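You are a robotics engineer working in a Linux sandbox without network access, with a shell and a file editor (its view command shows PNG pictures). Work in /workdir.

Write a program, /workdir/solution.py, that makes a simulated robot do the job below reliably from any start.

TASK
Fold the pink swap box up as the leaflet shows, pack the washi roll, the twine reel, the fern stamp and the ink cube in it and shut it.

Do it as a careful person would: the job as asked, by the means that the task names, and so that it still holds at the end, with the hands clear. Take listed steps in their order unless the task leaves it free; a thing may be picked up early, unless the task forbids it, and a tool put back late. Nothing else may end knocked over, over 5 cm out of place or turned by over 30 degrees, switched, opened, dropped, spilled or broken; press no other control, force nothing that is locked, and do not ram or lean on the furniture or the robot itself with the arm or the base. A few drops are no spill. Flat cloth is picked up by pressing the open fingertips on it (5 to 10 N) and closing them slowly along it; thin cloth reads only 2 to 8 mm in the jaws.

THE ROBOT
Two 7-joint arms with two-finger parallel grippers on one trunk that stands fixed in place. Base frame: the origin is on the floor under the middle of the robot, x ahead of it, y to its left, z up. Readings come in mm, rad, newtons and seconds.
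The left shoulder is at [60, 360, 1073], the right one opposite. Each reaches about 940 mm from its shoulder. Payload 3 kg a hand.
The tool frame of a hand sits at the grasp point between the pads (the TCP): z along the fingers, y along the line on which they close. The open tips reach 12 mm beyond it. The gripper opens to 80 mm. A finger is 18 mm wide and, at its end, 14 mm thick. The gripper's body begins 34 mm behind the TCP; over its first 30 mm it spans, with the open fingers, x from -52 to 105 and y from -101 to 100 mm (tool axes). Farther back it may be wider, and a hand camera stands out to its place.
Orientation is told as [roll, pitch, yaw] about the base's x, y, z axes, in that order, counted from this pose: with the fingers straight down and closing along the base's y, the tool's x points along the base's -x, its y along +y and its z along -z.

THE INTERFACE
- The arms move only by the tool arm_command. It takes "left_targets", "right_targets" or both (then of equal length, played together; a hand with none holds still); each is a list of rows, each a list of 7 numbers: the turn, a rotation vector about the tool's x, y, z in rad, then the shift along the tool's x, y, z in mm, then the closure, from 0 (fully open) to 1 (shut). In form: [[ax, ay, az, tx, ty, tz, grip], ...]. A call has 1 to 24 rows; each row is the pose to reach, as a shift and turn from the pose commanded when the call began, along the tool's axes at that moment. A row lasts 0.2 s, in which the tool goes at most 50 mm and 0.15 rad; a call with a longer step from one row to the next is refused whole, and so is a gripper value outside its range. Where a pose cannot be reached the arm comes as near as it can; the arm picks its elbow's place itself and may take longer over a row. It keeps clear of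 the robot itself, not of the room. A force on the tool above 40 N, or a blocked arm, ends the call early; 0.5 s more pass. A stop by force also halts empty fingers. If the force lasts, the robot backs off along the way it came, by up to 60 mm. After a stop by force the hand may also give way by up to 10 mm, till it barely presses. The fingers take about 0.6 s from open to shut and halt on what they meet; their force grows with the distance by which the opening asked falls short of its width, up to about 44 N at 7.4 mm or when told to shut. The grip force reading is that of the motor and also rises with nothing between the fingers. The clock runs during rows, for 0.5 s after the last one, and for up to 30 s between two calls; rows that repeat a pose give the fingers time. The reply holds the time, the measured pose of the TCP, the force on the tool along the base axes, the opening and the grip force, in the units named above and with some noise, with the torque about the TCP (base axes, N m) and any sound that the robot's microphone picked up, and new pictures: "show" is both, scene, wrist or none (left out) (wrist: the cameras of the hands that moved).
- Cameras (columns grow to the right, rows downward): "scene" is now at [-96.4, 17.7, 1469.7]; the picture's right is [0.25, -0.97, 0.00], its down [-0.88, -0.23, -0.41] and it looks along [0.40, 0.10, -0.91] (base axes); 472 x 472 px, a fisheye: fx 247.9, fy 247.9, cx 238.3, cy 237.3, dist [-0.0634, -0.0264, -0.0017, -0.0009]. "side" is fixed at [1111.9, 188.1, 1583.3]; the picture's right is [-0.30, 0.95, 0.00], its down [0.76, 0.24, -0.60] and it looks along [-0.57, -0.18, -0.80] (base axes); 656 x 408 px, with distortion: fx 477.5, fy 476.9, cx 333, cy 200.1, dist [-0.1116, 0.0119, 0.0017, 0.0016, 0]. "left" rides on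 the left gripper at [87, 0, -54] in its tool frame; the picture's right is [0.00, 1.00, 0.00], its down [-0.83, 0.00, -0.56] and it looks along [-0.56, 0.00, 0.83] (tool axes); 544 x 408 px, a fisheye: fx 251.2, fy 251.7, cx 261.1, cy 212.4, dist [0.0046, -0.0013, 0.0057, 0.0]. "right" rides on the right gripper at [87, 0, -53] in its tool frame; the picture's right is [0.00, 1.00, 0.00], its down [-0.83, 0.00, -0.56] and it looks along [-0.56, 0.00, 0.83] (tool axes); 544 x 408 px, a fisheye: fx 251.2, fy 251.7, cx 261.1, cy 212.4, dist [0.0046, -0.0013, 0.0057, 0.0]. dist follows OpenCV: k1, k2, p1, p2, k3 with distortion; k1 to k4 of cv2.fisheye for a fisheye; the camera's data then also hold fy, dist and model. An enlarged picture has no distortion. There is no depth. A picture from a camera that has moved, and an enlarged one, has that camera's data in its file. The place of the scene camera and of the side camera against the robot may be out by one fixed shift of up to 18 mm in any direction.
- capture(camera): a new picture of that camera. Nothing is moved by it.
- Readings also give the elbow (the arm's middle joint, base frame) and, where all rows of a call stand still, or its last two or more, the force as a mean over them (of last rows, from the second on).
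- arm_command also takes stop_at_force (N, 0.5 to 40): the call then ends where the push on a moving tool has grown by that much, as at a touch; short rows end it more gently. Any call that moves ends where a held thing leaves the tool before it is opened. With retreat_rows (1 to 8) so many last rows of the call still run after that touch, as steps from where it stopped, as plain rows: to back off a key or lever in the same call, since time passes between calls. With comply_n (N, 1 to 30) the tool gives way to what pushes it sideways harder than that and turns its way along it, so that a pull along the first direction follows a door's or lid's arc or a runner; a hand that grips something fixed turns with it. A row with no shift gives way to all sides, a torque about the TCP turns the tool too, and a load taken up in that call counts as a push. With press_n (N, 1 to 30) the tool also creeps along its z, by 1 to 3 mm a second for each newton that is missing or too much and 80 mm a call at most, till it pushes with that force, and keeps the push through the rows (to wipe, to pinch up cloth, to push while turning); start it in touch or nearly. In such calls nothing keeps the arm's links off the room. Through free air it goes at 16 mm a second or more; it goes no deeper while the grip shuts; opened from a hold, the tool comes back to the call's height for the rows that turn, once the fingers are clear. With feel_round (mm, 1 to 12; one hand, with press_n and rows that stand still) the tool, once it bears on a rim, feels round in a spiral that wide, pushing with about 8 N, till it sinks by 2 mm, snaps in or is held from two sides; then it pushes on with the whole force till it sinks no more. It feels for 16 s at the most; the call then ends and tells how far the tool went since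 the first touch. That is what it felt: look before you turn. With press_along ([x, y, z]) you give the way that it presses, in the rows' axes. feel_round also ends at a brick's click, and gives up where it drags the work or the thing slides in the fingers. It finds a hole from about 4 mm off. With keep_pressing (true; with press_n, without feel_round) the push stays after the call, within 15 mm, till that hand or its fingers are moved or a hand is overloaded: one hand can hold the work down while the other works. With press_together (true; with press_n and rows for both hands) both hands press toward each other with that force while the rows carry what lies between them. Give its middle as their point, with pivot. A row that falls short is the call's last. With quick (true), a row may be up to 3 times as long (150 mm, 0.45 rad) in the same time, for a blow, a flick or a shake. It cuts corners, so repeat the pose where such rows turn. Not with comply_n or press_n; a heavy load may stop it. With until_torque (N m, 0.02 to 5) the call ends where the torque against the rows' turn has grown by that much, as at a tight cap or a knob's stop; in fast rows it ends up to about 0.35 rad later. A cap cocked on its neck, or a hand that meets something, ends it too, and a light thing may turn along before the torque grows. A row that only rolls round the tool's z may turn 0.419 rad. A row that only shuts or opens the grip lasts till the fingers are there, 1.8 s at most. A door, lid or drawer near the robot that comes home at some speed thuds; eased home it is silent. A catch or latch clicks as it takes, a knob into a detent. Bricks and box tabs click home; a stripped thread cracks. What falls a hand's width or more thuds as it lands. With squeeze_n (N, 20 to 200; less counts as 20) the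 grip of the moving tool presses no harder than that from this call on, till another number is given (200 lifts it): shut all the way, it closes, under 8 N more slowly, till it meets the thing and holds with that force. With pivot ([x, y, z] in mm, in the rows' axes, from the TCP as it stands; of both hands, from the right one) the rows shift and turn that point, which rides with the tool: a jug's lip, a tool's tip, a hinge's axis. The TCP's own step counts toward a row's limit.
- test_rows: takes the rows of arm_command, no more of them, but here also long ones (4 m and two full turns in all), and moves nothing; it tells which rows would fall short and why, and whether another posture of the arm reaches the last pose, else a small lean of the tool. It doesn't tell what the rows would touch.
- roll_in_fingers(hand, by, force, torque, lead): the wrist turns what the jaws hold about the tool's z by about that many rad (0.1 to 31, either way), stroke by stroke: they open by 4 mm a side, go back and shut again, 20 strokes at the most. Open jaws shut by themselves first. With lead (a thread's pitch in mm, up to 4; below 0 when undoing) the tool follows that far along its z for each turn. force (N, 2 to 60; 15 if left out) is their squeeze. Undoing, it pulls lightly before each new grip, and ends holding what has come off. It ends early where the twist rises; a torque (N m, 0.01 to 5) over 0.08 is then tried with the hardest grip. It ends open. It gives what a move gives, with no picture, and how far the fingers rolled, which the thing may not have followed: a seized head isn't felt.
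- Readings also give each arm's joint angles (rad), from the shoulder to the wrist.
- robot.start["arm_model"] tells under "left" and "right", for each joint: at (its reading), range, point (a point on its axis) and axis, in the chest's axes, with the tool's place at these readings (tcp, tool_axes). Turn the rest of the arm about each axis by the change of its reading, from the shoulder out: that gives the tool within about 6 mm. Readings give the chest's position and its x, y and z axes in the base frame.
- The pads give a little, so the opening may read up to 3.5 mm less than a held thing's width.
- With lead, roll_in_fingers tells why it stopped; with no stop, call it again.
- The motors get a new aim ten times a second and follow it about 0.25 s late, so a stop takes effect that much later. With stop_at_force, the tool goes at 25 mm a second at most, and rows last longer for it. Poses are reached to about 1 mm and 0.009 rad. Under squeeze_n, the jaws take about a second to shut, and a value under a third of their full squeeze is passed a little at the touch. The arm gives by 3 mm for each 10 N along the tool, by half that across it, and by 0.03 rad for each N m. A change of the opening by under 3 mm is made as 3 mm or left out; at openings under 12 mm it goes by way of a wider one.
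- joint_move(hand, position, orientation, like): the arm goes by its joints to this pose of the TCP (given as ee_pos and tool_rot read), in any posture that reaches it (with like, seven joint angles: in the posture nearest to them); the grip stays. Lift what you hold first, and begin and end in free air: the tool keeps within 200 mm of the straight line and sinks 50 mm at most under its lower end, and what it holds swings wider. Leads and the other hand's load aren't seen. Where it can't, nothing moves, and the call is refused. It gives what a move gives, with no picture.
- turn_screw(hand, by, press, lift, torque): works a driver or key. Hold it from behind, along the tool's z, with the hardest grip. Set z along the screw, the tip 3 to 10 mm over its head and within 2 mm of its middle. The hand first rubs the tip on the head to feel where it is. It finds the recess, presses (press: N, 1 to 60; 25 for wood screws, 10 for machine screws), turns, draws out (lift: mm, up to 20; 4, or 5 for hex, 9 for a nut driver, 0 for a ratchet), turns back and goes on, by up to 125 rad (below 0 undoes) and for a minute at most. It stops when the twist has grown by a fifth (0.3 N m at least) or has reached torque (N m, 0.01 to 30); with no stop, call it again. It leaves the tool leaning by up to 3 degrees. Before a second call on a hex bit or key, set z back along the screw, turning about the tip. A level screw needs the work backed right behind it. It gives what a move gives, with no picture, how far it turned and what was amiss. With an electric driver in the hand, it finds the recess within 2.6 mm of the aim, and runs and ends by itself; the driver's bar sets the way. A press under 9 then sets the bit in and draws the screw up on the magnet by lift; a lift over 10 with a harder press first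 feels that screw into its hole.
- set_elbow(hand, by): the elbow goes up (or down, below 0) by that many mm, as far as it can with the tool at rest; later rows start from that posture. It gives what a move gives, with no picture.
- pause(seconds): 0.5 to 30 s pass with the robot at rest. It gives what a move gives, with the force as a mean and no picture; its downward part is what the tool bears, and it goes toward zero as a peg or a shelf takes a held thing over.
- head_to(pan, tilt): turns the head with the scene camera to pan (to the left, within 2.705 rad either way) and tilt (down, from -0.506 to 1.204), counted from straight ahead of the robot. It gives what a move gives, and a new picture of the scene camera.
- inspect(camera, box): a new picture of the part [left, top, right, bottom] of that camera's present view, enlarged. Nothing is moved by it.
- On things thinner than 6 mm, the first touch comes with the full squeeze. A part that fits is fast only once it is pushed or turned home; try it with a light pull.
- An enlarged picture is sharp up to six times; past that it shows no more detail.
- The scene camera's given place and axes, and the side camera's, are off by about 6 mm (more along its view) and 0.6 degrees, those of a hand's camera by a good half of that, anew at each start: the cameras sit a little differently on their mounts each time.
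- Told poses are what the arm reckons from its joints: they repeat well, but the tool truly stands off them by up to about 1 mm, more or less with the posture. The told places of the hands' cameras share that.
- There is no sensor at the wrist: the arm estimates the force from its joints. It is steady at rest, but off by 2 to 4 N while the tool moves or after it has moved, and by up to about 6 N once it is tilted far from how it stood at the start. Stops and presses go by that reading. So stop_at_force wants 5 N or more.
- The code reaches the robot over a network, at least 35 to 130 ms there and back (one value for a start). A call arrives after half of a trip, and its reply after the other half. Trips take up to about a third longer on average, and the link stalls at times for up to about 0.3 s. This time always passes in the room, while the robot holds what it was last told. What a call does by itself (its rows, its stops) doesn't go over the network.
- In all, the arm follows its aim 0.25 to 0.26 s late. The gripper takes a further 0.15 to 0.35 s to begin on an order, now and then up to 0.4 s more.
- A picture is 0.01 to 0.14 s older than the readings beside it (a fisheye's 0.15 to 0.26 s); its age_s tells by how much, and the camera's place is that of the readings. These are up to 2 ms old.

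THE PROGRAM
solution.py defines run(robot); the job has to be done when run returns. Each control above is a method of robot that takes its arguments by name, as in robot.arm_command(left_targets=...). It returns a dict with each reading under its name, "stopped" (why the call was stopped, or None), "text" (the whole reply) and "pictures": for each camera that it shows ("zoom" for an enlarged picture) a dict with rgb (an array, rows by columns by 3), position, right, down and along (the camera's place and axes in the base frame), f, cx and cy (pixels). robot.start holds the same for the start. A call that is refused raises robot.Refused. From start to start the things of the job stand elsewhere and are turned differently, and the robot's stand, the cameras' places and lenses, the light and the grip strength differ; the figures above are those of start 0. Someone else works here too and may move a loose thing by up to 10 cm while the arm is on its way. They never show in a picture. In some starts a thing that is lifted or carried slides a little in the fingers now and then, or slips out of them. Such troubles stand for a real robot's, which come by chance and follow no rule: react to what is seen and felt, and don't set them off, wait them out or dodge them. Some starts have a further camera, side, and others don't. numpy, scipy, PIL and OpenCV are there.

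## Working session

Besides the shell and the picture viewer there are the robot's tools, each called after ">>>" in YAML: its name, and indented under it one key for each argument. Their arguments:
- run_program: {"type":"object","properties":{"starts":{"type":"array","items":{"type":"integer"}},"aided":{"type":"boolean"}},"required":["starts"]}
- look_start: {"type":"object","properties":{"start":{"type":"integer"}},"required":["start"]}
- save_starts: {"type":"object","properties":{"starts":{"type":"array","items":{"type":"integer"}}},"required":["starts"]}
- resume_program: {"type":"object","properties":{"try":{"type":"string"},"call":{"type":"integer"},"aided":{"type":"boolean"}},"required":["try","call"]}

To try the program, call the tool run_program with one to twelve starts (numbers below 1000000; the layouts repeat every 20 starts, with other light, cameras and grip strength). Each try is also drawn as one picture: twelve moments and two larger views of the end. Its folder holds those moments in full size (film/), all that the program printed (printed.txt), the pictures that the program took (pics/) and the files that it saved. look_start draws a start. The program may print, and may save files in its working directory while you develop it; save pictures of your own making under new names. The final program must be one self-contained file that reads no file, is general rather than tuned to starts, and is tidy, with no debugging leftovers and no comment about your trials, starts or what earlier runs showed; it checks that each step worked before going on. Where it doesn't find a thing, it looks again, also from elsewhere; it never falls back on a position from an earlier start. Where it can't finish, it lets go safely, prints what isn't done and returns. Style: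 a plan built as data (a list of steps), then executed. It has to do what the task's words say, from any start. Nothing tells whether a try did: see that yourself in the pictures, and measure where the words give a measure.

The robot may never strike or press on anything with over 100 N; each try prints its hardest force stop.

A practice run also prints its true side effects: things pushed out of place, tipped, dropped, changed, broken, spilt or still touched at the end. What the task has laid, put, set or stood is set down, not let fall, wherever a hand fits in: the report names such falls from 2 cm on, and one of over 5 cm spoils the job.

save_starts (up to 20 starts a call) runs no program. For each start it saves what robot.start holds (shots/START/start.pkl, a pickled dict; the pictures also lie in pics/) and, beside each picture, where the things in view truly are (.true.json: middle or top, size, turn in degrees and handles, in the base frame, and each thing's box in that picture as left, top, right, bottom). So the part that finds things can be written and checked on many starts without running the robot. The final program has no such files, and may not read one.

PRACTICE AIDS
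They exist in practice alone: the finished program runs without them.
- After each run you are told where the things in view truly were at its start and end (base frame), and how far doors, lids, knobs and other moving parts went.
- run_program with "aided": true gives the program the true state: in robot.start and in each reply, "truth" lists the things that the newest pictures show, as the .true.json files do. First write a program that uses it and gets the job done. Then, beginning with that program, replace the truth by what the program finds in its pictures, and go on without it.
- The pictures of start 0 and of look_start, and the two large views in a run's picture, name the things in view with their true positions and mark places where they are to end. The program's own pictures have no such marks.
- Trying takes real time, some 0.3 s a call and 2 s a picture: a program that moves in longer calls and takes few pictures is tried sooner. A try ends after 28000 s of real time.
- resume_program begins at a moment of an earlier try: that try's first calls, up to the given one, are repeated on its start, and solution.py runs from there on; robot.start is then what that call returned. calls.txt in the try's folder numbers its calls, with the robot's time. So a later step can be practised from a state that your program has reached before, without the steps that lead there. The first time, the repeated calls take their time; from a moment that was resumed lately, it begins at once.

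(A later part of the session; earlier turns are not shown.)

```bash
cd /workdir; ls; ls src; wc -l src/*; cat mkd.sh; cat src/1_head.py src/2_arms.py
```

```text
__pycache__
arm.py
fake.py
lay.py
lib0.py
lib1.py
mk.sh
mkd.sh
my
pics
pp.sh
pr.sh
runs
sheet.py
shots
solution.py
src
srch.py
srch2.py
srch3.py
start0
steps1.py
steps2.py
steps3.py
steps4.py
steps5.py
steps6.py
t1.py
t2.py
viz.py
vl.py
vs.py
1_head.py
2_arms.py
3_model.py
4a_view.py
4b_sight.py
4c_goods.py
5_job.py
6_plan.py
dev_log.py
dev_pack.py
dev_quiet.py
dev_sight.py
dev_tail.py
   50 src/1_head.py
  178 src/2_arms.py
   95 src/3_model.py
  262 src/4a_view.py
  186 src/4b_sight.py
   62 src/4c_goods.py
  634 src/5_job.py
   83 src/6_plan.py
   74 src/dev_log.py
    6 src/dev_pack.py
    4 src/dev_quiet.py
   61 src/dev_sight.py
   24 src/dev_tail.py
 1719 total
#!/bin/bash
# development build
cat src/1_head.py src/2_arms.py src/3_model.py src/4a_view.py src/4c_goods.py src/4b_sight.py src/5_job.py src/6_plan.py src/dev_tail.py src/dev_log.py src/dev_quiet.py "$@" > solution.py && python3 -m py_compile solution.py
"""Folds the pink swap box as its leaflet shows, packs the four goods in it and shuts it.

Lengths are in mm and angles in degrees. Most places are given in the box frame: its origin lies on
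the table under the middle of the box's floor, x points to the far side, y to the lid and z up.
"""
import re
from dataclasses import dataclass, field
from typing import Callable, NamedTuple, Optional

import cv2
import numpy as np
from scipy.optimize import least_squares
from scipy.spatial.transform import Rotation

HANDS = ('left', 'right')
OTHER = {'left': 'right', 'right': 'left'}
UP = np.array([0.0, 0.0, 1.0])


class Trouble(Exception):
    """Something did not go as planned; the step may be tried again."""


def vec(*values):
    return np.array(values, float)


def sin(degrees):
    return np.sin(np.radians(degrees))


def cos(degrees):
    return np.cos(np.radians(degrees))


def turn(x=0.0, y=0.0, z=0.0):
    """The matrix of a rotation vector in degrees."""
    return cv2.Rodrigues(np.radians(vec(x, y, z)))[0]


def wrap(angle, middle=0.0, period=360.0):
    """The like of the angle that lies nearest to the middle."""
    return (angle - middle + period / 2) % period + middle - period / 2


def span(first, last, step):
    """Evenly spaced values from first to last, no further apart than step."""
    return np.linspace(first, last, int(np.ceil(abs(last - first) / step - 1e-9)) + 1)


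# ---------------------------------------------------------------------------------------------- arms

FINGERS_DOWN = np.diag([-1.0, 1.0, -1.0])
TIP = (0, 0, 12)                            # the end of the fingers, in tool axes
WRIST = 207.0                               # from the grasp point back to the wrist's joint
FINGER_WIDTH, FINGER_THICKNESS, FULL_OPENING = 18.0, 13.3, 80.0
SHOULDER = {'left': vec(60, 360), 'right': vec(60, -360)}
SHOULDER_HEIGHT, ARM_LENGTH, WRIST_OFFSET = 1073.0, 695.0, 88.0
MIDDLE_YAW = {'left': -45.0, 'right': 45.0}     # of the wrist's range, seen from the shoulder


def attitude(yaw, to_x=0.0, to_y=0.0):
    """Fingers down and turned by yaw, with the wrist leaning toward x and y by so many degrees."""
    return turn(-to_y, to_x, 0) @ turn(z=yaw) @ FINGERS_DOWN


class Pose(NamedTuple):
    """A place of the tool in the base frame, and the jaws' opening (None keeps it)."""
    position: np.ndarray
    axes: np.ndarray
    width: Optional[float] = None

    def raised(self, by):
        return self._replace(position=self.position + by * UP)

    def shifted(self, x, y):
        return self._replace(position=self.position + (x, y, 0))

    def turned(self, rotation, about):
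        return Pose(about + rotation @ (self.position - about), rotation @ self.axes, self.width)

    @property
    def tip(self):
        return self.position + self.axes @ TIP


def reaches(hand, pose):
    """Whether the wrist of a hand that points down stays well within the arm's length."""
    wrist = pose.position - WRIST * pose.axes[:, 2]
    return np.hypot(np.linalg.norm(wrist[:2] - SHOULDER[hand]) - WRIST_OFFSET, wrist[2] - SHOULDER_HEIGHT) < ARM_LENGTH


class Arms:
    """Plays paths of base-frame poses on the robot and keeps its latest readings."""

    def __init__(self, robot):
        self.robot = robot
        self.reply = robot.start
        self.aim = {hand: self.measured(hand)._replace(width=self.opening(hand)) for hand in HANDS}
        self.carrying = False
        self.heard = ''

    def measured(self, hand):
        axes = Rotation.from_euler('xyz', self.reply[f'{hand}_tool_rot']).as_matrix() @ FINGERS_DOWN
        return Pose(vec(*self.reply[f'{hand}_ee_pos']), axes)

    def opening(self, hand):
        return min(max(self.reply[f'{hand}_width'], 0.0), FULL_OPENING)

    def force(self, hand):
        return vec(*self.reply[f'{hand}_contact_force'])

    def settle(self, hand):
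        """Counts the next rows from where the hand really is."""
        self.aim[hand] = self.measured(hand)._replace(width=self.aim[hand].width)

    def elbow(self, hand):
        return vec(*self.reply[f'{hand}_elbow'])

    def pause(self, seconds):
        self.reply = self.robot.pause(seconds=seconds)

    @staticmethod
    def _numbers(hand, pose):
        """A pose as position, yaw, leans and opening, with the yaw inside the wrist's range."""
        back = -pose.axes[:, 2]
        lean = back[:2] * np.degrees(np.arccos(min(back[2], 1.0))) / max(np.hypot(*back[:2]), 1e-9)
        level = turn(lean[1], -lean[0], 0) @ pose.axes @ FINGERS_DOWN
        reach = pose.position[:2] - SHOULDER[hand]
        middle = MIDDLE_YAW[hand] + np.degrees(np.arctan2(reach[1], reach[0]))
        yaw = wrap(np.degrees(np.arctan2(level[1, 0], level[0, 0])), middle)
        return vec(*pose.position, yaw, *lean, pose.width)

    def _rows(self, paths, step, swing):
        """Cuts the paths into rows of equal count, none longer than step and swing."""
        rows = {hand: [] for hand in paths}
        start = dict(self.aim)
        for poses in zip(*paths.values()):
            legs = {}
            for hand, pose in zip(paths, poses):
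                pose = pose if pose.width is not None else pose._replace(width=start[hand].width)
                legs[hand] = self._numbers(hand, start[hand]), self._numbers(hand, pose)
                start[hand] = pose
            count = max(max(np.linalg.norm((b - a)[:3]) / step, np.linalg.norm((b - a)[3:6]) / swing)
                        for a, b in legs.values())
            for hand, (a, b) in legs.items():
                for n in np.linspace(a, b, max(1, int(np.ceil(count - 1e-6))) + 1)[1:]:
                    rows[hand].append(Pose(n[:3], attitude(*n[3:6]), n[6]))
        return rows

    def _target(self, hand, pose):
        now = self.aim[hand]
        rotation = Rotation.from_matrix(now.axes.T @ pose.axes).as_rotvec()
        closure = np.clip(1 - pose.width / FULL_OPENING, 0, 1)
        return [float(v) for v in (*rotation, *now.axes.T @ (pose.position - now.position), closure)]

    def move(self, paths, step=45.0, swing=6.8, dwell=0, **options):
        """Plays a list of poses for each hand. Returns False where the touch asked for ended it."""
        rows = self._rows(paths, step, swing)
        rows = {hand: poses + poses[-1:] * dwell for hand, poses in rows.items()}
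        while any(rows.values()):
            batch = {hand: poses[:24] for hand, poses in rows.items()}
            targets = {f'{hand}_targets': [self._target(hand, p) for p in batch[hand]] for hand in batch}
            self.reply = self.robot.arm_command(**targets, **options)
            text, stopped = self.reply['text'], self.reply['stopped'] or ''
            self.heard += ' '.join(re.findall(r'heard:.*', text))
            row = re.search(r'row (\d+)', stopped)
            played = int(row.group(1)) if row else 24
            short = 'out of reach' in text
            for hand, poses in batch.items():
                self.aim[hand] = goal = poses[:played][-1]
                if stopped or short or 'press_n' in options:
                    self.settle(hand)
                if short and np.linalg.norm(self.aim[hand].position - goal.position) > 6:
                    raise Trouble('a pose is out of reach')
            if 'as much as' in stopped:
                return False
            if stopped and (self.carrying or 'left the tool' not in stopped):
                raise Trouble(stopped)
            rows = {hand: poses[played:] for hand, poses in rows.items()}
            if stopped:
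                rows = self._rows(rows, step, swing)
        return True

    def go(self, hand, *poses, **options):
        return self.move({hand: poses}, **options)

    def jaws(self, hand, width, **options):
        self.go(hand, self.aim[hand]._replace(width=width), dwell=3, **options)

    def bear(self, hand, newtons, keep=True):
        """Pushes straight down with a force; with keep the push stays while the other hand works."""
        way = [float(v) for v in -UP @ self.aim[hand].axes]
        self.go(hand, self.aim[hand], dwell=6, press_n=newtons, press_along=way, keep_pressing=keep)

    def rise(self, hand, height):
        """Goes straight up until the fingertips are at that height, if they are lower."""
        if height > self.aim[hand].tip[2] + 1:
            self.go(hand, self.aim[hand].raised(height - self.aim[hand].tip[2]), step=30, dwell=1)
            self.settle(hand)

    def untwist(self, hand):
        """Brings the elbow back over the arm where the shoulder has wound itself up."""
        joints = self.reply[f'{hand}_joint angles']
        if abs(joints[2]) < 1.0:
            return
        reach = self.aim[hand].position[:2] - SHOULDER[hand]
        heading = np.arctan2(reach[1], reach[0]) * np.sign(MIDDLE_YAW[hand])
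        like = [float(v) for v in (heading, 0, 0, joints[3], 0, joints[5], joints[6])]
        try:
            self.reply = self.robot.joint_move(hand=hand, like=like,
                                               position=list(self.reply[f'{hand}_ee_pos']),
                                               orientation=list(self.reply[f'{hand}_tool_rot']))
        except self.robot.Refused:
            return
        self.settle(hand)

    def fly(self, hand, pose, height, **options):
        """Goes to a pose by way of free air: up to the height, across, and straight down."""
        self.rise(hand, height)
        above = pose.raised(max(0.0, height - pose.tip[2]))
        self.go(hand, above, dwell=1)
        self.untwist(hand)
        if above.position[2] > pose.position[2] + 1:
            self.go(hand, pose, dwell=1, **options)
        self.settle(hand)
```

```bash
cd /workdir; cat src/3_model.py; cat src/6_plan.py
```

```text
# ---------------------------------------------------------------------------------------------- the box

CARD = 2.8
FLOOR_X, FLOOR_Y = 74.0, 79.0               # from the middle to the creases round the floor
WALL, WALL_TOP = 43.5, 6.0
LID_X, LID_LENGTH = 70.0, 145.5
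SIDE_WIDTH, WING_WIDTH, TUCK_WIDTH = 42.0, 33.5, 35.0
EAR_Y = 75.5
RIM = WALL + CARD                           # height of the standing walls
FRONT_MIDDLE = -FLOOR_Y + WALL_TOP / 2      # y of the middle of the double front wall


class Panel(NamedTuple):
    """A part of the flat blank; it folds up about the line from hinge along axis."""
    parent: Optional[str]
    hinge: tuple
    axis: tuple
    outline: tuple


def both_halves(*points):
    return points + tuple((-x, y) for x, y in reversed(points))


def build_panels():
    panels = {
        'floor': Panel(None, (0, 0), (1, 0), both_halves((74, -79), (74, 79))),
        'front wall': Panel('floor', (0, -79), (-1, 0), both_halves((75, -122), (75, -79))),
        'wall top': Panel('front wall', (0, -122), (-1, 0), both_halves((71, -128), (71, -122))),
        'inner wall': Panel('wall top', (0, -128), (-1, 0), both_halves(
            (22, -167.7), (24, -170.5), (57, -170.5), (59, -167.7), (68, -167.7), (70.7, -128))),
        'back wall': Panel('floor', (0, 79), (1, 0), both_halves((73, 79), (73, 122.5))),
        'lid': Panel('back wall', (0, 122.5), (1, 0), both_halves((70, 122.5), (70, 269.5))),
        'tuck': Panel('lid', (0, 269.5), (1, 0), both_halves((65, 269.5), (52.5, 304))),
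    }
    far = {
        'side': Panel('floor', (74, 0), (0, -1), ((74, -75), (116, -75), (116, 76), (74, 76))),
        'front ear': Panel('{} side', (0, -75), (-1, 0),
                           ((77, -75), (77, -129.3), (104.3, -129.3), (114, -110.5), (114, -75))),
        'back ear': Panel('{} side', (0, 76), (1, 0),
                          ((77, 76), (114, 76), (114, 107), (104, 126.3), (77, 126.3))),
        'wing': Panel('lid', (70, 0), (0, -1), ((70, 130), (76, 131.5), (82, 135.5), (89, 143), (96, 153.5),
                                                (103.5, 167), (103.5, 249.5), (70, 262.5))),
    }
    for name, p in far.items():
        for side, s in (('far', 1), ('near', -1)):
            panels[f'{side} {name}'] = Panel(p.parent.format(side), (s * p.hinge[0], p.hinge[1]),
                                             (p.axis[0], s * p.axis[1]),
                                             tuple((s * x, y) for x, y in p.outline[::s]))
    return panels


PANELS = build_panels()


class Looks(NamedTuple):
    """Colours as the logarithms of red, green and blue, counted from those of the tray."""
    side: tuple
    top: tuple
    marks: tuple = ()                       # ellipses on the top: half axes, turn and colour


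class Item(NamedTuple):
    """One of the goods: its size and looks, and where and with which yaw of the hand it is set in the box."""
    name: str
    length: float
    width: float                            # the size that the jaws close on
    height: float
    period: float                           # the least turn that leaves it as it was; 0 for a round thing
    looks: Looks
    slot: tuple
    slot_yaw: float


WHITE, GREY, BOX_PINK = (0.05, 0.08, 0.05), (-0.8, -0.8, -0.8), (-0.15, -0.6, -0.45)
ITEMS = (
    Item('washi roll', 45, 45, 20, 0,
         Looks((-1.4, -0.8, -0.8), (-0.7, -0.2, -0.15), ((16, 16, 0, WHITE), (14, 14, 0, GREY))), (-28, 37), 155),
    Item('twine reel', 36, 36, 30, 0,
         Looks((-0.7, -1.4, -1.35), (0.0, -0.2, -0.48)), (29, 38), 25),
    Item('fern stamp', 47.5, 33.5, 22, 180,
         Looks((-0.55, -0.8, -1.1), (0.16, 0.05, -0.18), ((22, 6.5, 31, (-0.4, -0.5, -0.7)),)), (29, -23), 180),
    Item('ink cube', 33, 33, 21, 90,
         Looks((-0.9, -1.2, -1.4), (-0.58, -0.9, -1.15), ((13.5, 13.5, 0, WHITE),)), (-30, -23), 180),
)
FOOT = 3.5                                  # the goods stand about this high: on the tray or on the card
TRAY_HALF, GOODS_HALF = 85.0, 40.0          # from the tray's middle to its rim and to the rows of goods


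class Spot(NamedTuple):
    """Where an item stands: the middle of its foot in the base frame, and its turn."""
    foot: np.ndarray
    yaw: float


# ---------------------------------------------------------------------------------------------- the plan

@dataclass(frozen=True)
class Step:
    """A piece of the work: it is tried until the look that follows it shows that it is done."""
    name: str
    act: Callable
    arguments: tuple = ()
    goal: dict = field(default_factory=dict)        # crease: its lowest, usual and highest angle when done
    check: Callable = lambda job, *arguments: True  # what else has to hold
    also_moves: tuple = ()                          # further creases that the step may bend
    tries: int = 3
    then_look: bool = True

    def is_done(self, job):
        return (all(low <= job.angle[crease] <= high for crease, (low, _, high) in self.goal.items())
                and self.check(job, *self.arguments))


SIDES = ('far side', 'near side')
FAR_EARS, NEAR_EARS = ('far front ear', 'far back ear'), ('near front ear', 'near back ear')
FRONT_EARS, BACK_EARS = zip(FAR_EARS, NEAR_EARS)
WINGS = ('far wing', 'near wing')
LID = ('back wall', 'lid')
UPRIGHT, TURNED_IN = (74, 85, 110), (40, 55, 80)

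PLAN = [
    Step('find the blank and the table', survey, check=Job.knows_table, then_look=False),
    Step('find the goods', find_tray, check=Job.knows_goods, tries=2),
    Step('bring the blank to the edge of the table', drag_blank, ('blank',), check=Job.stands_at, tries=7),
    Step('fold the far side up', fold_flap, ('far side',), {'far side': UPRIGHT}, also_moves=FAR_EARS),
    Step('fold the near side up', fold_flap, ('near side',), {'near side': UPRIGHT}, also_moves=NEAR_EARS),
    Step('fold the front ears in', fold_ears, ('front',), dict.fromkeys(FRONT_EARS, UPRIGHT), also_moves=SIDES),
    Step('bring the back ears within reach', drag_blank, ('ears',), check=Job.within_reach, tries=5),
    Step('fold the back ears in', fold_ears, ('back',), dict.fromkeys(BACK_EARS, UPRIGHT), also_moves=SIDES),
    Step('square the sides', square_sides, (), dict.fromkeys(SIDES, (78, 85, 100))),
    Step('bring the front to the edge of the table', drag_blank, ('blank',), check=Job.overhangs, tries=6),
    Step('raise the front wall', raise_front_wall, (), {'front wall': (30, 49, 100), 'wall top': (-10, 42, 120)},
         also_moves=('inner wall',)),
    Step('roll the front wall over and lock it', lock_front_wall, (),
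         {'front wall': (80, 89, 100), 'wall top': (55, 88, 125), 'inner wall': (55, 91, 125)}, also_moves=SIDES),
    Step('bring the lid within reach', move_box, ('lid',), check=Job.stands_at),
    Step('raise the back wall', raise_back_wall, check=Job.back_is_creased, also_moves=LID),
    Step('keep the lid at the edge of the table', move_box, ('lid',), check=Job.stands_at),
    Step('fold the far wing in', fold_flap, ('far wing',), {'far wing': TURNED_IN}, also_moves=LID),
    Step('fold the tuck in', fold_flap, ('tuck',), {'tuck': (78, 98, 115)}, also_moves=LID),
    Step('fold the near wing in', fold_flap, ('near wing',), {'near wing': TURNED_IN}, also_moves=('tuck',) + LID),
    Step('move the box onto the table', move_box, ('goods',), check=Job.stands_at, also_moves=LID),
    *(Step(f'pack the {item.name}', pack, (item,), check=Job.holds, tries=6) for item in ITEMS),
    Step('move the box between the hands', move_box, ('shutting',), check=Job.stands_at, also_moves=LID),
    Step('bring the lid over, wings inside', guide_wings_in, (),
         {'back wall': (78, 90, 100), 'lid': (50, 61, 100), **dict.fromkeys(WINGS, (72, 87, 135))}),
    Step('shut the lid, tuck inside', shut_lid, (), {'lid': (86, 91, 100), 'back wall': (84, 90, 96)}),
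]


def carry_out(job, step):
    """Tries a step until it is done. Returns whether it is."""
    for job.attempt in range(step.tries):
        if step.is_done(job):
            return True
        try:
            step.act(job, *step.arguments)
        except Trouble as trouble:
            print(f'Trouble in "{step.name}": {trouble}')
            job.let_go()
        if step.then_look:
            job.look((*step.goal, *step.also_moves), {crease: usual for crease, (_, usual, _) in step.goal.items()})
    return step.is_done(job)


def run(robot):
    job, remaining = Job(robot), list(PLAN)
    try:
        while remaining and carry_out(job, remaining[0]):
            remaining.pop(0)
    except (Trouble, robot.Refused) as trouble:
        print(f'Cannot go on: {trouble}')
        job.let_go()
    if remaining:
        print('Not done: ' + '; '.join(step.name for step in remaining))
    else:
        print('The box is folded, packed and shut.')
```

```bash
cd /workdir; cat -n src/5_job.py | sed -n 1,330p
```

```text
     1	# ---------------------------------------------------------------------------------------------- the job
     2	
     3	CRUISE = 150                                # fingertips this high over the table clear the open box
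     4	SHORTEST_REACH = 480                        # nearer than this the left wrist cannot turn to the box
     5	
     6	
     7	class Station(NamedTuple):
     8	    """Where the box's middle should stand for a part of the work."""
     9	    x: float                                # what suits the arms best
    10	    y: float
    11	    depth: tuple                            # least and greatest distance from the table's edge
    12	    room: float                             # least distance from the tray
    13	
    14	
    15	STATIONS = {
    16	    'blank': Station(0, 170, (40, 40), 205),
    17	    'ears': Station(SHORTEST_REACH, 170, (40, 122), 205),
    18	    'lid': Station(0, 60, (42, 42), 105),
    19	    'goods': Station(520, 60, (82, 130), 98),
    20	    'shutting': Station(520, 130, (82, 130), 170),
    21	}
    22	
    23	
    24	class Job:
    25	    """What is known of the scene, and moves that are given in the box frame."""
    26	
    27	    def __init__(self, robot):
    28	        self.arms = Arms(robot)
    29	        self.sight = Sight(robot, self.arms)
    30	        self.attempt = 0
    31	        self.untouched = False              # whether the hands have left the box alone since the last look
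    32	
    33	    @property
    34	    def angle(self):
    35	        return self.sight.angles
    36	
    37	    def pose(self, point, axes, by=TIP, width=None, place=None):
    38	        """The pose that puts the tool's point `by` at a point of the box frame."""
    39	        x, y, yaw = self.sight.place if place is None else place
    40	        frame = turn(z=yaw)
    41	        return Pose(vec(x, y, self.sight.table) + frame @ (vec(*point) - axes @ by), frame @ axes, width)
    42	
    43	    def go(self, hand, point, axes, by=TIP, width=None, **options):
    44	        return self.arms.go(hand, self.pose(point, axes, by, width), **options)
    45	
    46	    def fly(self, hand, point, axes, by=TIP, width=None, height=CRUISE):
    47	        self.arms.fly(hand, self.pose(point, axes, by, width), self.sight.table + height)
    48	
    49	    def rise(self, hand, height=CRUISE):
    50	        self.arms.rise(hand, self.sight.table + height)
    51	
    52	    def before_touching(self):
    53	        if self.untouched:
    54	            self.sight.check_box_stayed()
    55	        self.untouched = False
    56	
    57	    def press(self, hand, point, axes, newtons, width, by=TIP, keep=True):
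    58	        """Comes down on the card at a point and pins it there."""
    59	        point = vec(*point)
    60	        self.fly(hand, point + 55 * UP, axes, by, width)
    61	        self.before_touching()
    62	        self.go(hand, point + 6 * UP, axes, by, step=15)
    63	        self.go(hand, point - 5 * UP, axes, by, step=2, stop_at_force=6)
    64	        self.arms.bear(hand, newtons, keep)
    65	        if abs(self.arms.measured(hand).position[2] - self.pose(point, axes, by).position[2]) > 6:
    66	            raise Trouble('the card is not where the hand was to hold it')
    67	
    68	    def stand_back(self):
    69	        """Takes the hands to where their cameras see the whole box, one from each end."""
    70	        inward = max(0.0, SHORTEST_REACH - self.sight.place[0])
    71	        posts = {'left': self.pose((inward, 240, CRUISE + 10), attitude(-90), width=FULL_OPENING),
    72	                 'right': self.pose((0, -180, CRUISE + 10), attitude(90), width=FULL_OPENING)}
    73	        for hand in HANDS:
    74	            self.rise(hand)
    75	        for hand in sorted(HANDS, key=lambda h: np.linalg.norm(self.arms.aim[h].position - posts[OTHER[h]].position)):
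    76	            self.arms.fly(hand, posts[hand], self.sight.table + CRUISE)
    77	
    78	    def look(self, loose, expected):
    79	        """Finds the box anew, and the angles of the creases that may have moved."""
    80	        self.stand_back()
    81	        self.sight.find_box(loose, expected)
    82	        self.untouched = True
    83	
    84	    def let_go(self):
    85	        """Frees both hands from whatever they were at."""
    86	        self.arms.carrying = False
    87	        for hand in HANDS:
    88	            try:
    89	                self.arms.settle(hand)
    90	                if 4 < self.arms.opening(hand) < 50:
    91	                    self.arms.jaws(hand, self.arms.opening(hand) + 10, squeeze_n=200)
    92	                self.rise(hand)
    93	            except Trouble as trouble:
    94	                print(f'The {hand} hand could not rise: {trouble}')
    95	
    96	    def station(self, name):
    97	        """Where on the table the box has to stand for a part of the work, as x, y and yaw."""
    98	        station = STATIONS[name]
    99	        y = max(station.y, self.sight.tray_end + station.room)
   100	        edge = self.sight.edge_at(y)
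   101	        return vec(np.clip(station.x, edge + station.depth[0], edge + station.depth[1]), y, self.sight.edge_yaw)
   102	
   103	    def knows_table(self):
   104	        return self.sight.edge_point is not None
   105	
   106	    def knows_goods(self):
   107	        return self.sight.tray_end is not None
   108	
   109	    def stands_at(self, name):
   110	        return bool(np.all(abs(self.sight.place - self.station(name)) < (5, 14, 2.5)))
   111	
   112	    def within_reach(self, name):
   113	        return self.sight.place[0] > min(self.station(name)[0], SHORTEST_REACH) - 15
   114	
   115	    def overhangs(self, name):
   116	        return bool(np.all(abs(self.sight.place - self.station(name)) < (9, 25, 4)))
   117	
   118	    def back_is_creased(self):
   119	        return self.angle['back wall'] + self.angle['lid'] > 6
   120	
   121	    def holds(self, item):
   122	        off = self.sight.in_box_frame(self.sight.spots[item.name].foot) - item.slot
   123	        return bool(np.linalg.norm(off) < 9)
   124	
   125	
   126	def survey(job):
   127	    """Finds the blank and the table, trues the cameras on the blank and feels the table's height."""
   128	    sight, arms = job.sight, job.arms
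   129	    sight.spot_blank()
   130	    middle = vec(np.clip(sight.place[0], 520, 590), np.clip(sight.place[1], 60, 170), 0)
   131	    views = []
   132	    for hand, point, axes in (('right', (-60, -300, 200), attitude(45)),
   133	                              ('left', (0, 60, 200), attitude(0)),
   134	                              ('left', (60, 80, 200), attitude(180)),
   135	                              ('left', (30, 240, 180), attitude(-90)),
   136	                              ('right', (0, -100, 200), attitude(0)),
   137	                              ('right', (0, -60, 200), attitude(180, -15, 0)),
   138	                              ('right', (30, -180, 180), attitude(90))):
   139	        arms.fly(hand, job.pose(point, axes, width=FULL_OPENING, place=middle), sight.table + 180)
   140	        views.append(sight.view(hand))
   141	    views.append(sight.view('scene'))
   142	    sight.calibrate(views)
   143	    job.untouched = True
   144	    job.fly('right', (0, -260, CRUISE), attitude(90))
   145	    job.press('left', (10, 20, CARD), attitude(0), 10, FULL_OPENING, keep=False)
   146	    sight.table = arms.measured('left').tip[2] - CARD - 0.3
   147	    sight.calibrate(views, table_is_felt=True)
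   148	    sight.edge_point, sight.edge_yaw = find_edge(views[:-1], sight.table, sight.place)
   149	    job.stand_back()
   150	
   151	
   152	def search_for(job, items):
   153	    """Looks down on the table from one place after another until all these goods have been seen."""
   154	    sight, missing = job.sight, {item.name for item in items}
   155	    places = [sight.spots[name].foot[:2] for name in missing if name in sight.spots][:1]
   156	    places += [(sight.edge_at(y) + depth, y) for y, depth in
   157	               ((-170, 120), (-40, 120), (-300, 120), (80, 100), (-170, 190), (-420, 120))]
   158	    for x, y in places:
   159	        job.arms.fly('right', Pose(vec(x, y - 20, sight.table + 170), attitude(90), FULL_OPENING),
   160	                     sight.table + CRUISE)
   161	        missing -= sight.find_goods(sight.view('right'), [item for item in items if item.name in missing], (x, y), 128)
   162	        if not missing:
   163	            return
   164	    raise Trouble('not to be seen: ' + ', '.join(sorted(missing)))
   165	
   166	
   167	def find_tray(job):
   168	    """Finds the goods; their square tells how far the tray reaches toward the box."""
   169	    search_for(job, ITEMS)
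   170	    y = np.array([spot.foot[1] for spot in job.sight.spots.values()])
   171	    job.sight.tray_end = y.mean() + np.clip((y.max() - y.mean()) / GOODS_HALF, 1, 1.42) * TRAY_HALF
   172	
   173	
   174	def drag_blank(job, station):
   175	    """Slides the blank under the open fingertips of both hands, or of the left where the right is too far."""
   176	    arms, before = job.arms, job.sight.place.copy()
   177	    way = job.station(station) - before
   178	    if way[0] < -60:
   179	        way[0] += 15                        # a long way toward the table's edge ends short of it
   180	    way *= 1.12                             # the card lags behind the fingers
   181	    holds = {'left': ((10, 150, CARD), attitude(0), FULL_OPENING), 'right': ((12, -102, CARD), attitude(90), 60)}
   182	    if not all(reaches('right', job.pose(*holds['right'][:2], place=place)) for place in (before, before + way)):
   183	        holds, way[2] = {'left': ((10, 20, CARD), attitude(0), FULL_OPENING)}, 0
   184	    for hand, (point, axes, width) in holds.items():
   185	        job.press(hand, point, axes, 10, width, keep=False)
   186	    shares = np.linspace(0, 1, 5)[1:]
   187	    arms.move({hand: [arms.aim[hand].turned(turn(z=way[2] * share), vec(*before[:2], 0)).shifted(*way[:2] * share)
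   188	                      for share in shares] for hand in holds}, step=6, swing=1.7)
   189	    job.sight.shift_box(before + way / 1.12)
   190	
   191	
   192	def grip_front_wall(job):
   193	    job.fly('right', (0, FRONT_MIDDLE, 70), attitude(180), width=30)
   194	    job.before_touching()
   195	    if not job.go('right', (0, FRONT_MIDDLE, 24), attitude(180), stop_at_force=10):
   196	        raise Trouble('the fingers did not pass the front wall')
   197	    job.arms.jaws('right', 0, squeeze_n=30)
   198	    if not 6 < job.arms.opening('right') < 14:
   199	        raise Trouble('the front wall is not in the jaws')
   200	
   201	
   202	def free_front_wall(job):
   203	    job.arms.jaws('right', 28, squeeze_n=200)
   204	    job.rise('right')
   205	
   206	
   207	def move_box(job, station):
   208	    """Slides the box by its front wall."""
   209	    goal = job.station(station)
   210	    grip_front_wall(job)
   211	    job.arms.go('right', job.pose((0, FRONT_MIDDLE, 24), attitude(180), place=goal), step=15, swing=3, dwell=1)
   212	    job.sight.shift_box(goal)
   213	    free_front_wall(job)
   214	
   215	
   216	def against(hinge, outward, angle, reach, axes):
   217	    """Where the shut fingers' tip stands while they bear on a flap's outside, reach from its crease."""
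   218	    outward = vec(*outward, 0)
   219	    normal = outward * sin(angle) - UP * cos(angle)
   220	    inward = -normal @ axes
   221	    corner = np.tanh(inward / 0.1) * (FINGER_WIDTH / 2 - 1, FINGER_THICKNESS - 1, 0) - UP + inward
   222	    along = np.cross(outward, UP)
   223	    offset = axes @ corner
   224	    offset -= offset @ along * along
   225	    return vec(*hinge) + reach * (outward * cos(angle) + UP * sin(angle)) + normal * CARD / 2 - offset
   226	
   227	
   228	class Flap(NamedTuple):
   229	    """A flat flap that one hand folds over with its shut fingers while the other pins the card."""
   230	    hand: str
   231	    hinge: tuple                            # the point of the crease where the fingers work
   232	    outward: tuple
   233	    width: float
   234	    attitudes: tuple                        # of the hand, at the start and with the flap laid over
   235	    fold_to: float                          # past its goal, since card springs back
   236	    seconds: float
   237	    holder: tuple                           # point, attitude and opening of the other hand
   238	    rock: float = 0.0                       # tilt over the table's edge that lifts it; 0 where it overhangs
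   239	
   240	
   241	LID_HOLDER = ((-23, 193, 7), (42, -22.3, -20.1), 76)
   242	FLAPS = {
   243	    'far side': Flap('left', (FLOOR_X, 62), (1, 0), SIDE_WIDTH, ((0, 25, 0), (0, 25, 0)), 156, 12,
   244	                     ((-25, -56, 6), (90, 0, -20), 76), rock=10),
   245	    'near side': Flap('right', (-FLOOR_X, -56), (-1, 0), SIDE_WIDTH, ((180, -30, 0), (180, -30, 0)), 156, 12,
   246	                      ((30, 37, 5), (-180, 18, 0), 68)),
   247	    'far wing': Flap('left', (LID_X, 235), (1, 0), WING_WIDTH, ((-14, 25, 10), (-14, 25, 10)), 112, 0.5,
   248	                     LID_HOLDER, rock=10),
   249	    'tuck': Flap('left', (43, 268), (0, 1), TUCK_WIDTH, ((-100, 0, 23), (-100, 0, 23)), 172, 12,
   250	                 LID_HOLDER, rock=13),
   251	    'near wing': Flap('right', (-LID_X, 184), (-1, 0), WING_WIDTH, ((153, -28, -8), (152, -44, -8)), 112, 0.5,
   252	                      ((16, 195, 6), (-158, 22.3, 9), 76)),
   253	}
   254	
   255	
   256	def fold_flap(job, name):
   257	    """Gets the fingers under a flap, folds it past its goal and holds it there for a while."""
   258	    flap, arms = FLAPS[name], job.arms
   259	    hand, holder = flap.hand, OTHER[flap.hand]
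   260	    hinge, outward, start = (*flap.hinge, CARD / 2), vec(*flap.outward, 0), attitude(*flap.attitudes[0])
   261	
   262	    def on_flap(angle):
   263	        first, last = np.array(flap.attitudes)
   264	        axes = attitude(*first + (last - first) * np.interp(angle, (60, 150), (0, 1)))
   265	        reach = flap.width * np.interp(angle, (0, 60, 130), (0.86, 0.79, 0.74))
   266	        return job.pose(against(hinge, flap.outward, angle, reach, axes), axes)
   267	
   268	    under = against(hinge, flap.outward, 0, flap.width - 5, start)
   269	    lowest = abs(start[2, :2]) @ (FINGER_WIDTH / 2, FINGER_THICKNESS)
   270	    under[2] = lowest + 1.5 if flap.rock else under[2] - 16
   271	    outside = under + 17 * outward
   272	    point, lean, width = flap.holder
   273	    if hand == 'left':
   274	        job.fly(hand, (*outside[:2], CRUISE), start, width=0)
   275	    job.press(holder, point, attitude(*lean), 10 if flap.rock else 22, width, keep=not flap.rock)
   276	    if hand == 'right':
   277	        job.fly(hand, (outside[0] - 25, -100, CRUISE), start, width=0)
   278	        job.go(hand, (outside[0] - 25, outside[1], CRUISE), start)
   279	    job.go(hand, outside + 45 * UP, start)
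   280	    job.go(hand, outside, start, step=20)
   281	    if flap.rock:
   282	        level, y = arms.aim[holder], arms.aim[holder].position[1]
   283	        tilt = turn(*turn(z=job.sight.edge_yaw) @ (0, -flap.rock, 0))
   284	        arms.go(holder, level.turned(tilt, vec(job.sight.edge_at(y), y, job.sight.table)), swing=2.3, dwell=2)
   285	    job.go(hand, under, start, step=10)
   286	    if flap.rock:
   287	        arms.go(holder, level, swing=1.7, dwell=2)
   288	        arms.bear(holder, 22)
   289	    top = flap.fold_to + 6 * job.attempt
   290	    arms.go(hand, *map(on_flap, span(30 if flap.rock else 0, top, 10)), step=6, dwell=2)
   291	    arms.pause(flap.seconds + 5 * job.attempt)
   292	    arms.go(hand, *map(on_flap, span(top, 0.35 * top, 20)), step=15)
   293	    job.go(hand, vec(*hinge) + (flap.width + 12) * outward + 55 * UP, start, step=20)
   294	    job.rise(hand)
   295	    job.rise(holder)
   296	    if name == 'near wing':
   297	        job.go(hand, (-140, -20, CRUISE), attitude(130))
   298	
   299	
   300	def fold_ears(job, end):
   301	    """Swings the two ears of one end inward with the inside of an open finger."""
   302	    sy, hand, holder, yaw, hold_y = (-1, 'right', 'left', 90, 95) if end == 'front' else (1, 'left', 'right', -90, -102)
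   303	    width, axes = 40, attitude(yaw)
   304	
   305	    def on_ear(sx, angle):
   306	        reach = np.interp(angle, (0, 60, 90, 90.1, 150), (43, 39, 43, 30, 32))
   307	        x, y = vec(80, EAR_Y) + reach * vec(-sin(angle), cos(angle)) + CARD / 2 * vec(cos(angle), sin(angle))
   308	        pad = x - (FINGER_THICKNESS if angle > 90 else 0)
   309	        return vec(sx * (pad - width / 2), sy * (y + FINGER_WIDTH / 2), 6)
   310	
   311	    job.press(holder, (12, hold_y, CARD), attitude(-yaw), 20, 60)
   312	    for side, sx in (('far', 1), ('near', -1)):
   313	        if job.angle[f'{side} {end} ear'] > 76:
   314	            continue
   315	        start = on_ear(sx, min(job.angle[f'{side} {end} ear'], 0)) + (sx * 14, 0, 0)
   316	        job.fly(hand, start + 60 * UP, axes, width=width, height=66)
   317	        job.go(hand, start, axes, step=25)
   318	        angles = (*span(0, 120, 15), 130, 140 + 4 * job.attempt)
   319	        job.arms.go(hand, *(job.pose(on_ear(sx, a), axes) for a in angles), step=8, dwell=1)
   320	        job.arms.pause(6 + 5 * job.attempt)
   321	        job.arms.go(hand, *(job.pose(on_ear(sx, a), axes) for a in (130, 110, 95, 80)))
   322	        job.rise(hand, 66)
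   323	
   324	
   325	def square_sides(job):
   326	    """Nudges the sides upright again after their ears have pulled them outward."""
   327	    width, axes = 50, attitude(-90)
   328	    job.press('right', (12, -102, CARD), attitude(90), 15, 60)
   329	    for sx in (-1, 1):
   330	        away, home = sx * (98 - width / 2), sx * (FLOOR_X + 0.4 - job.attempt * 2 - width / 2)
```

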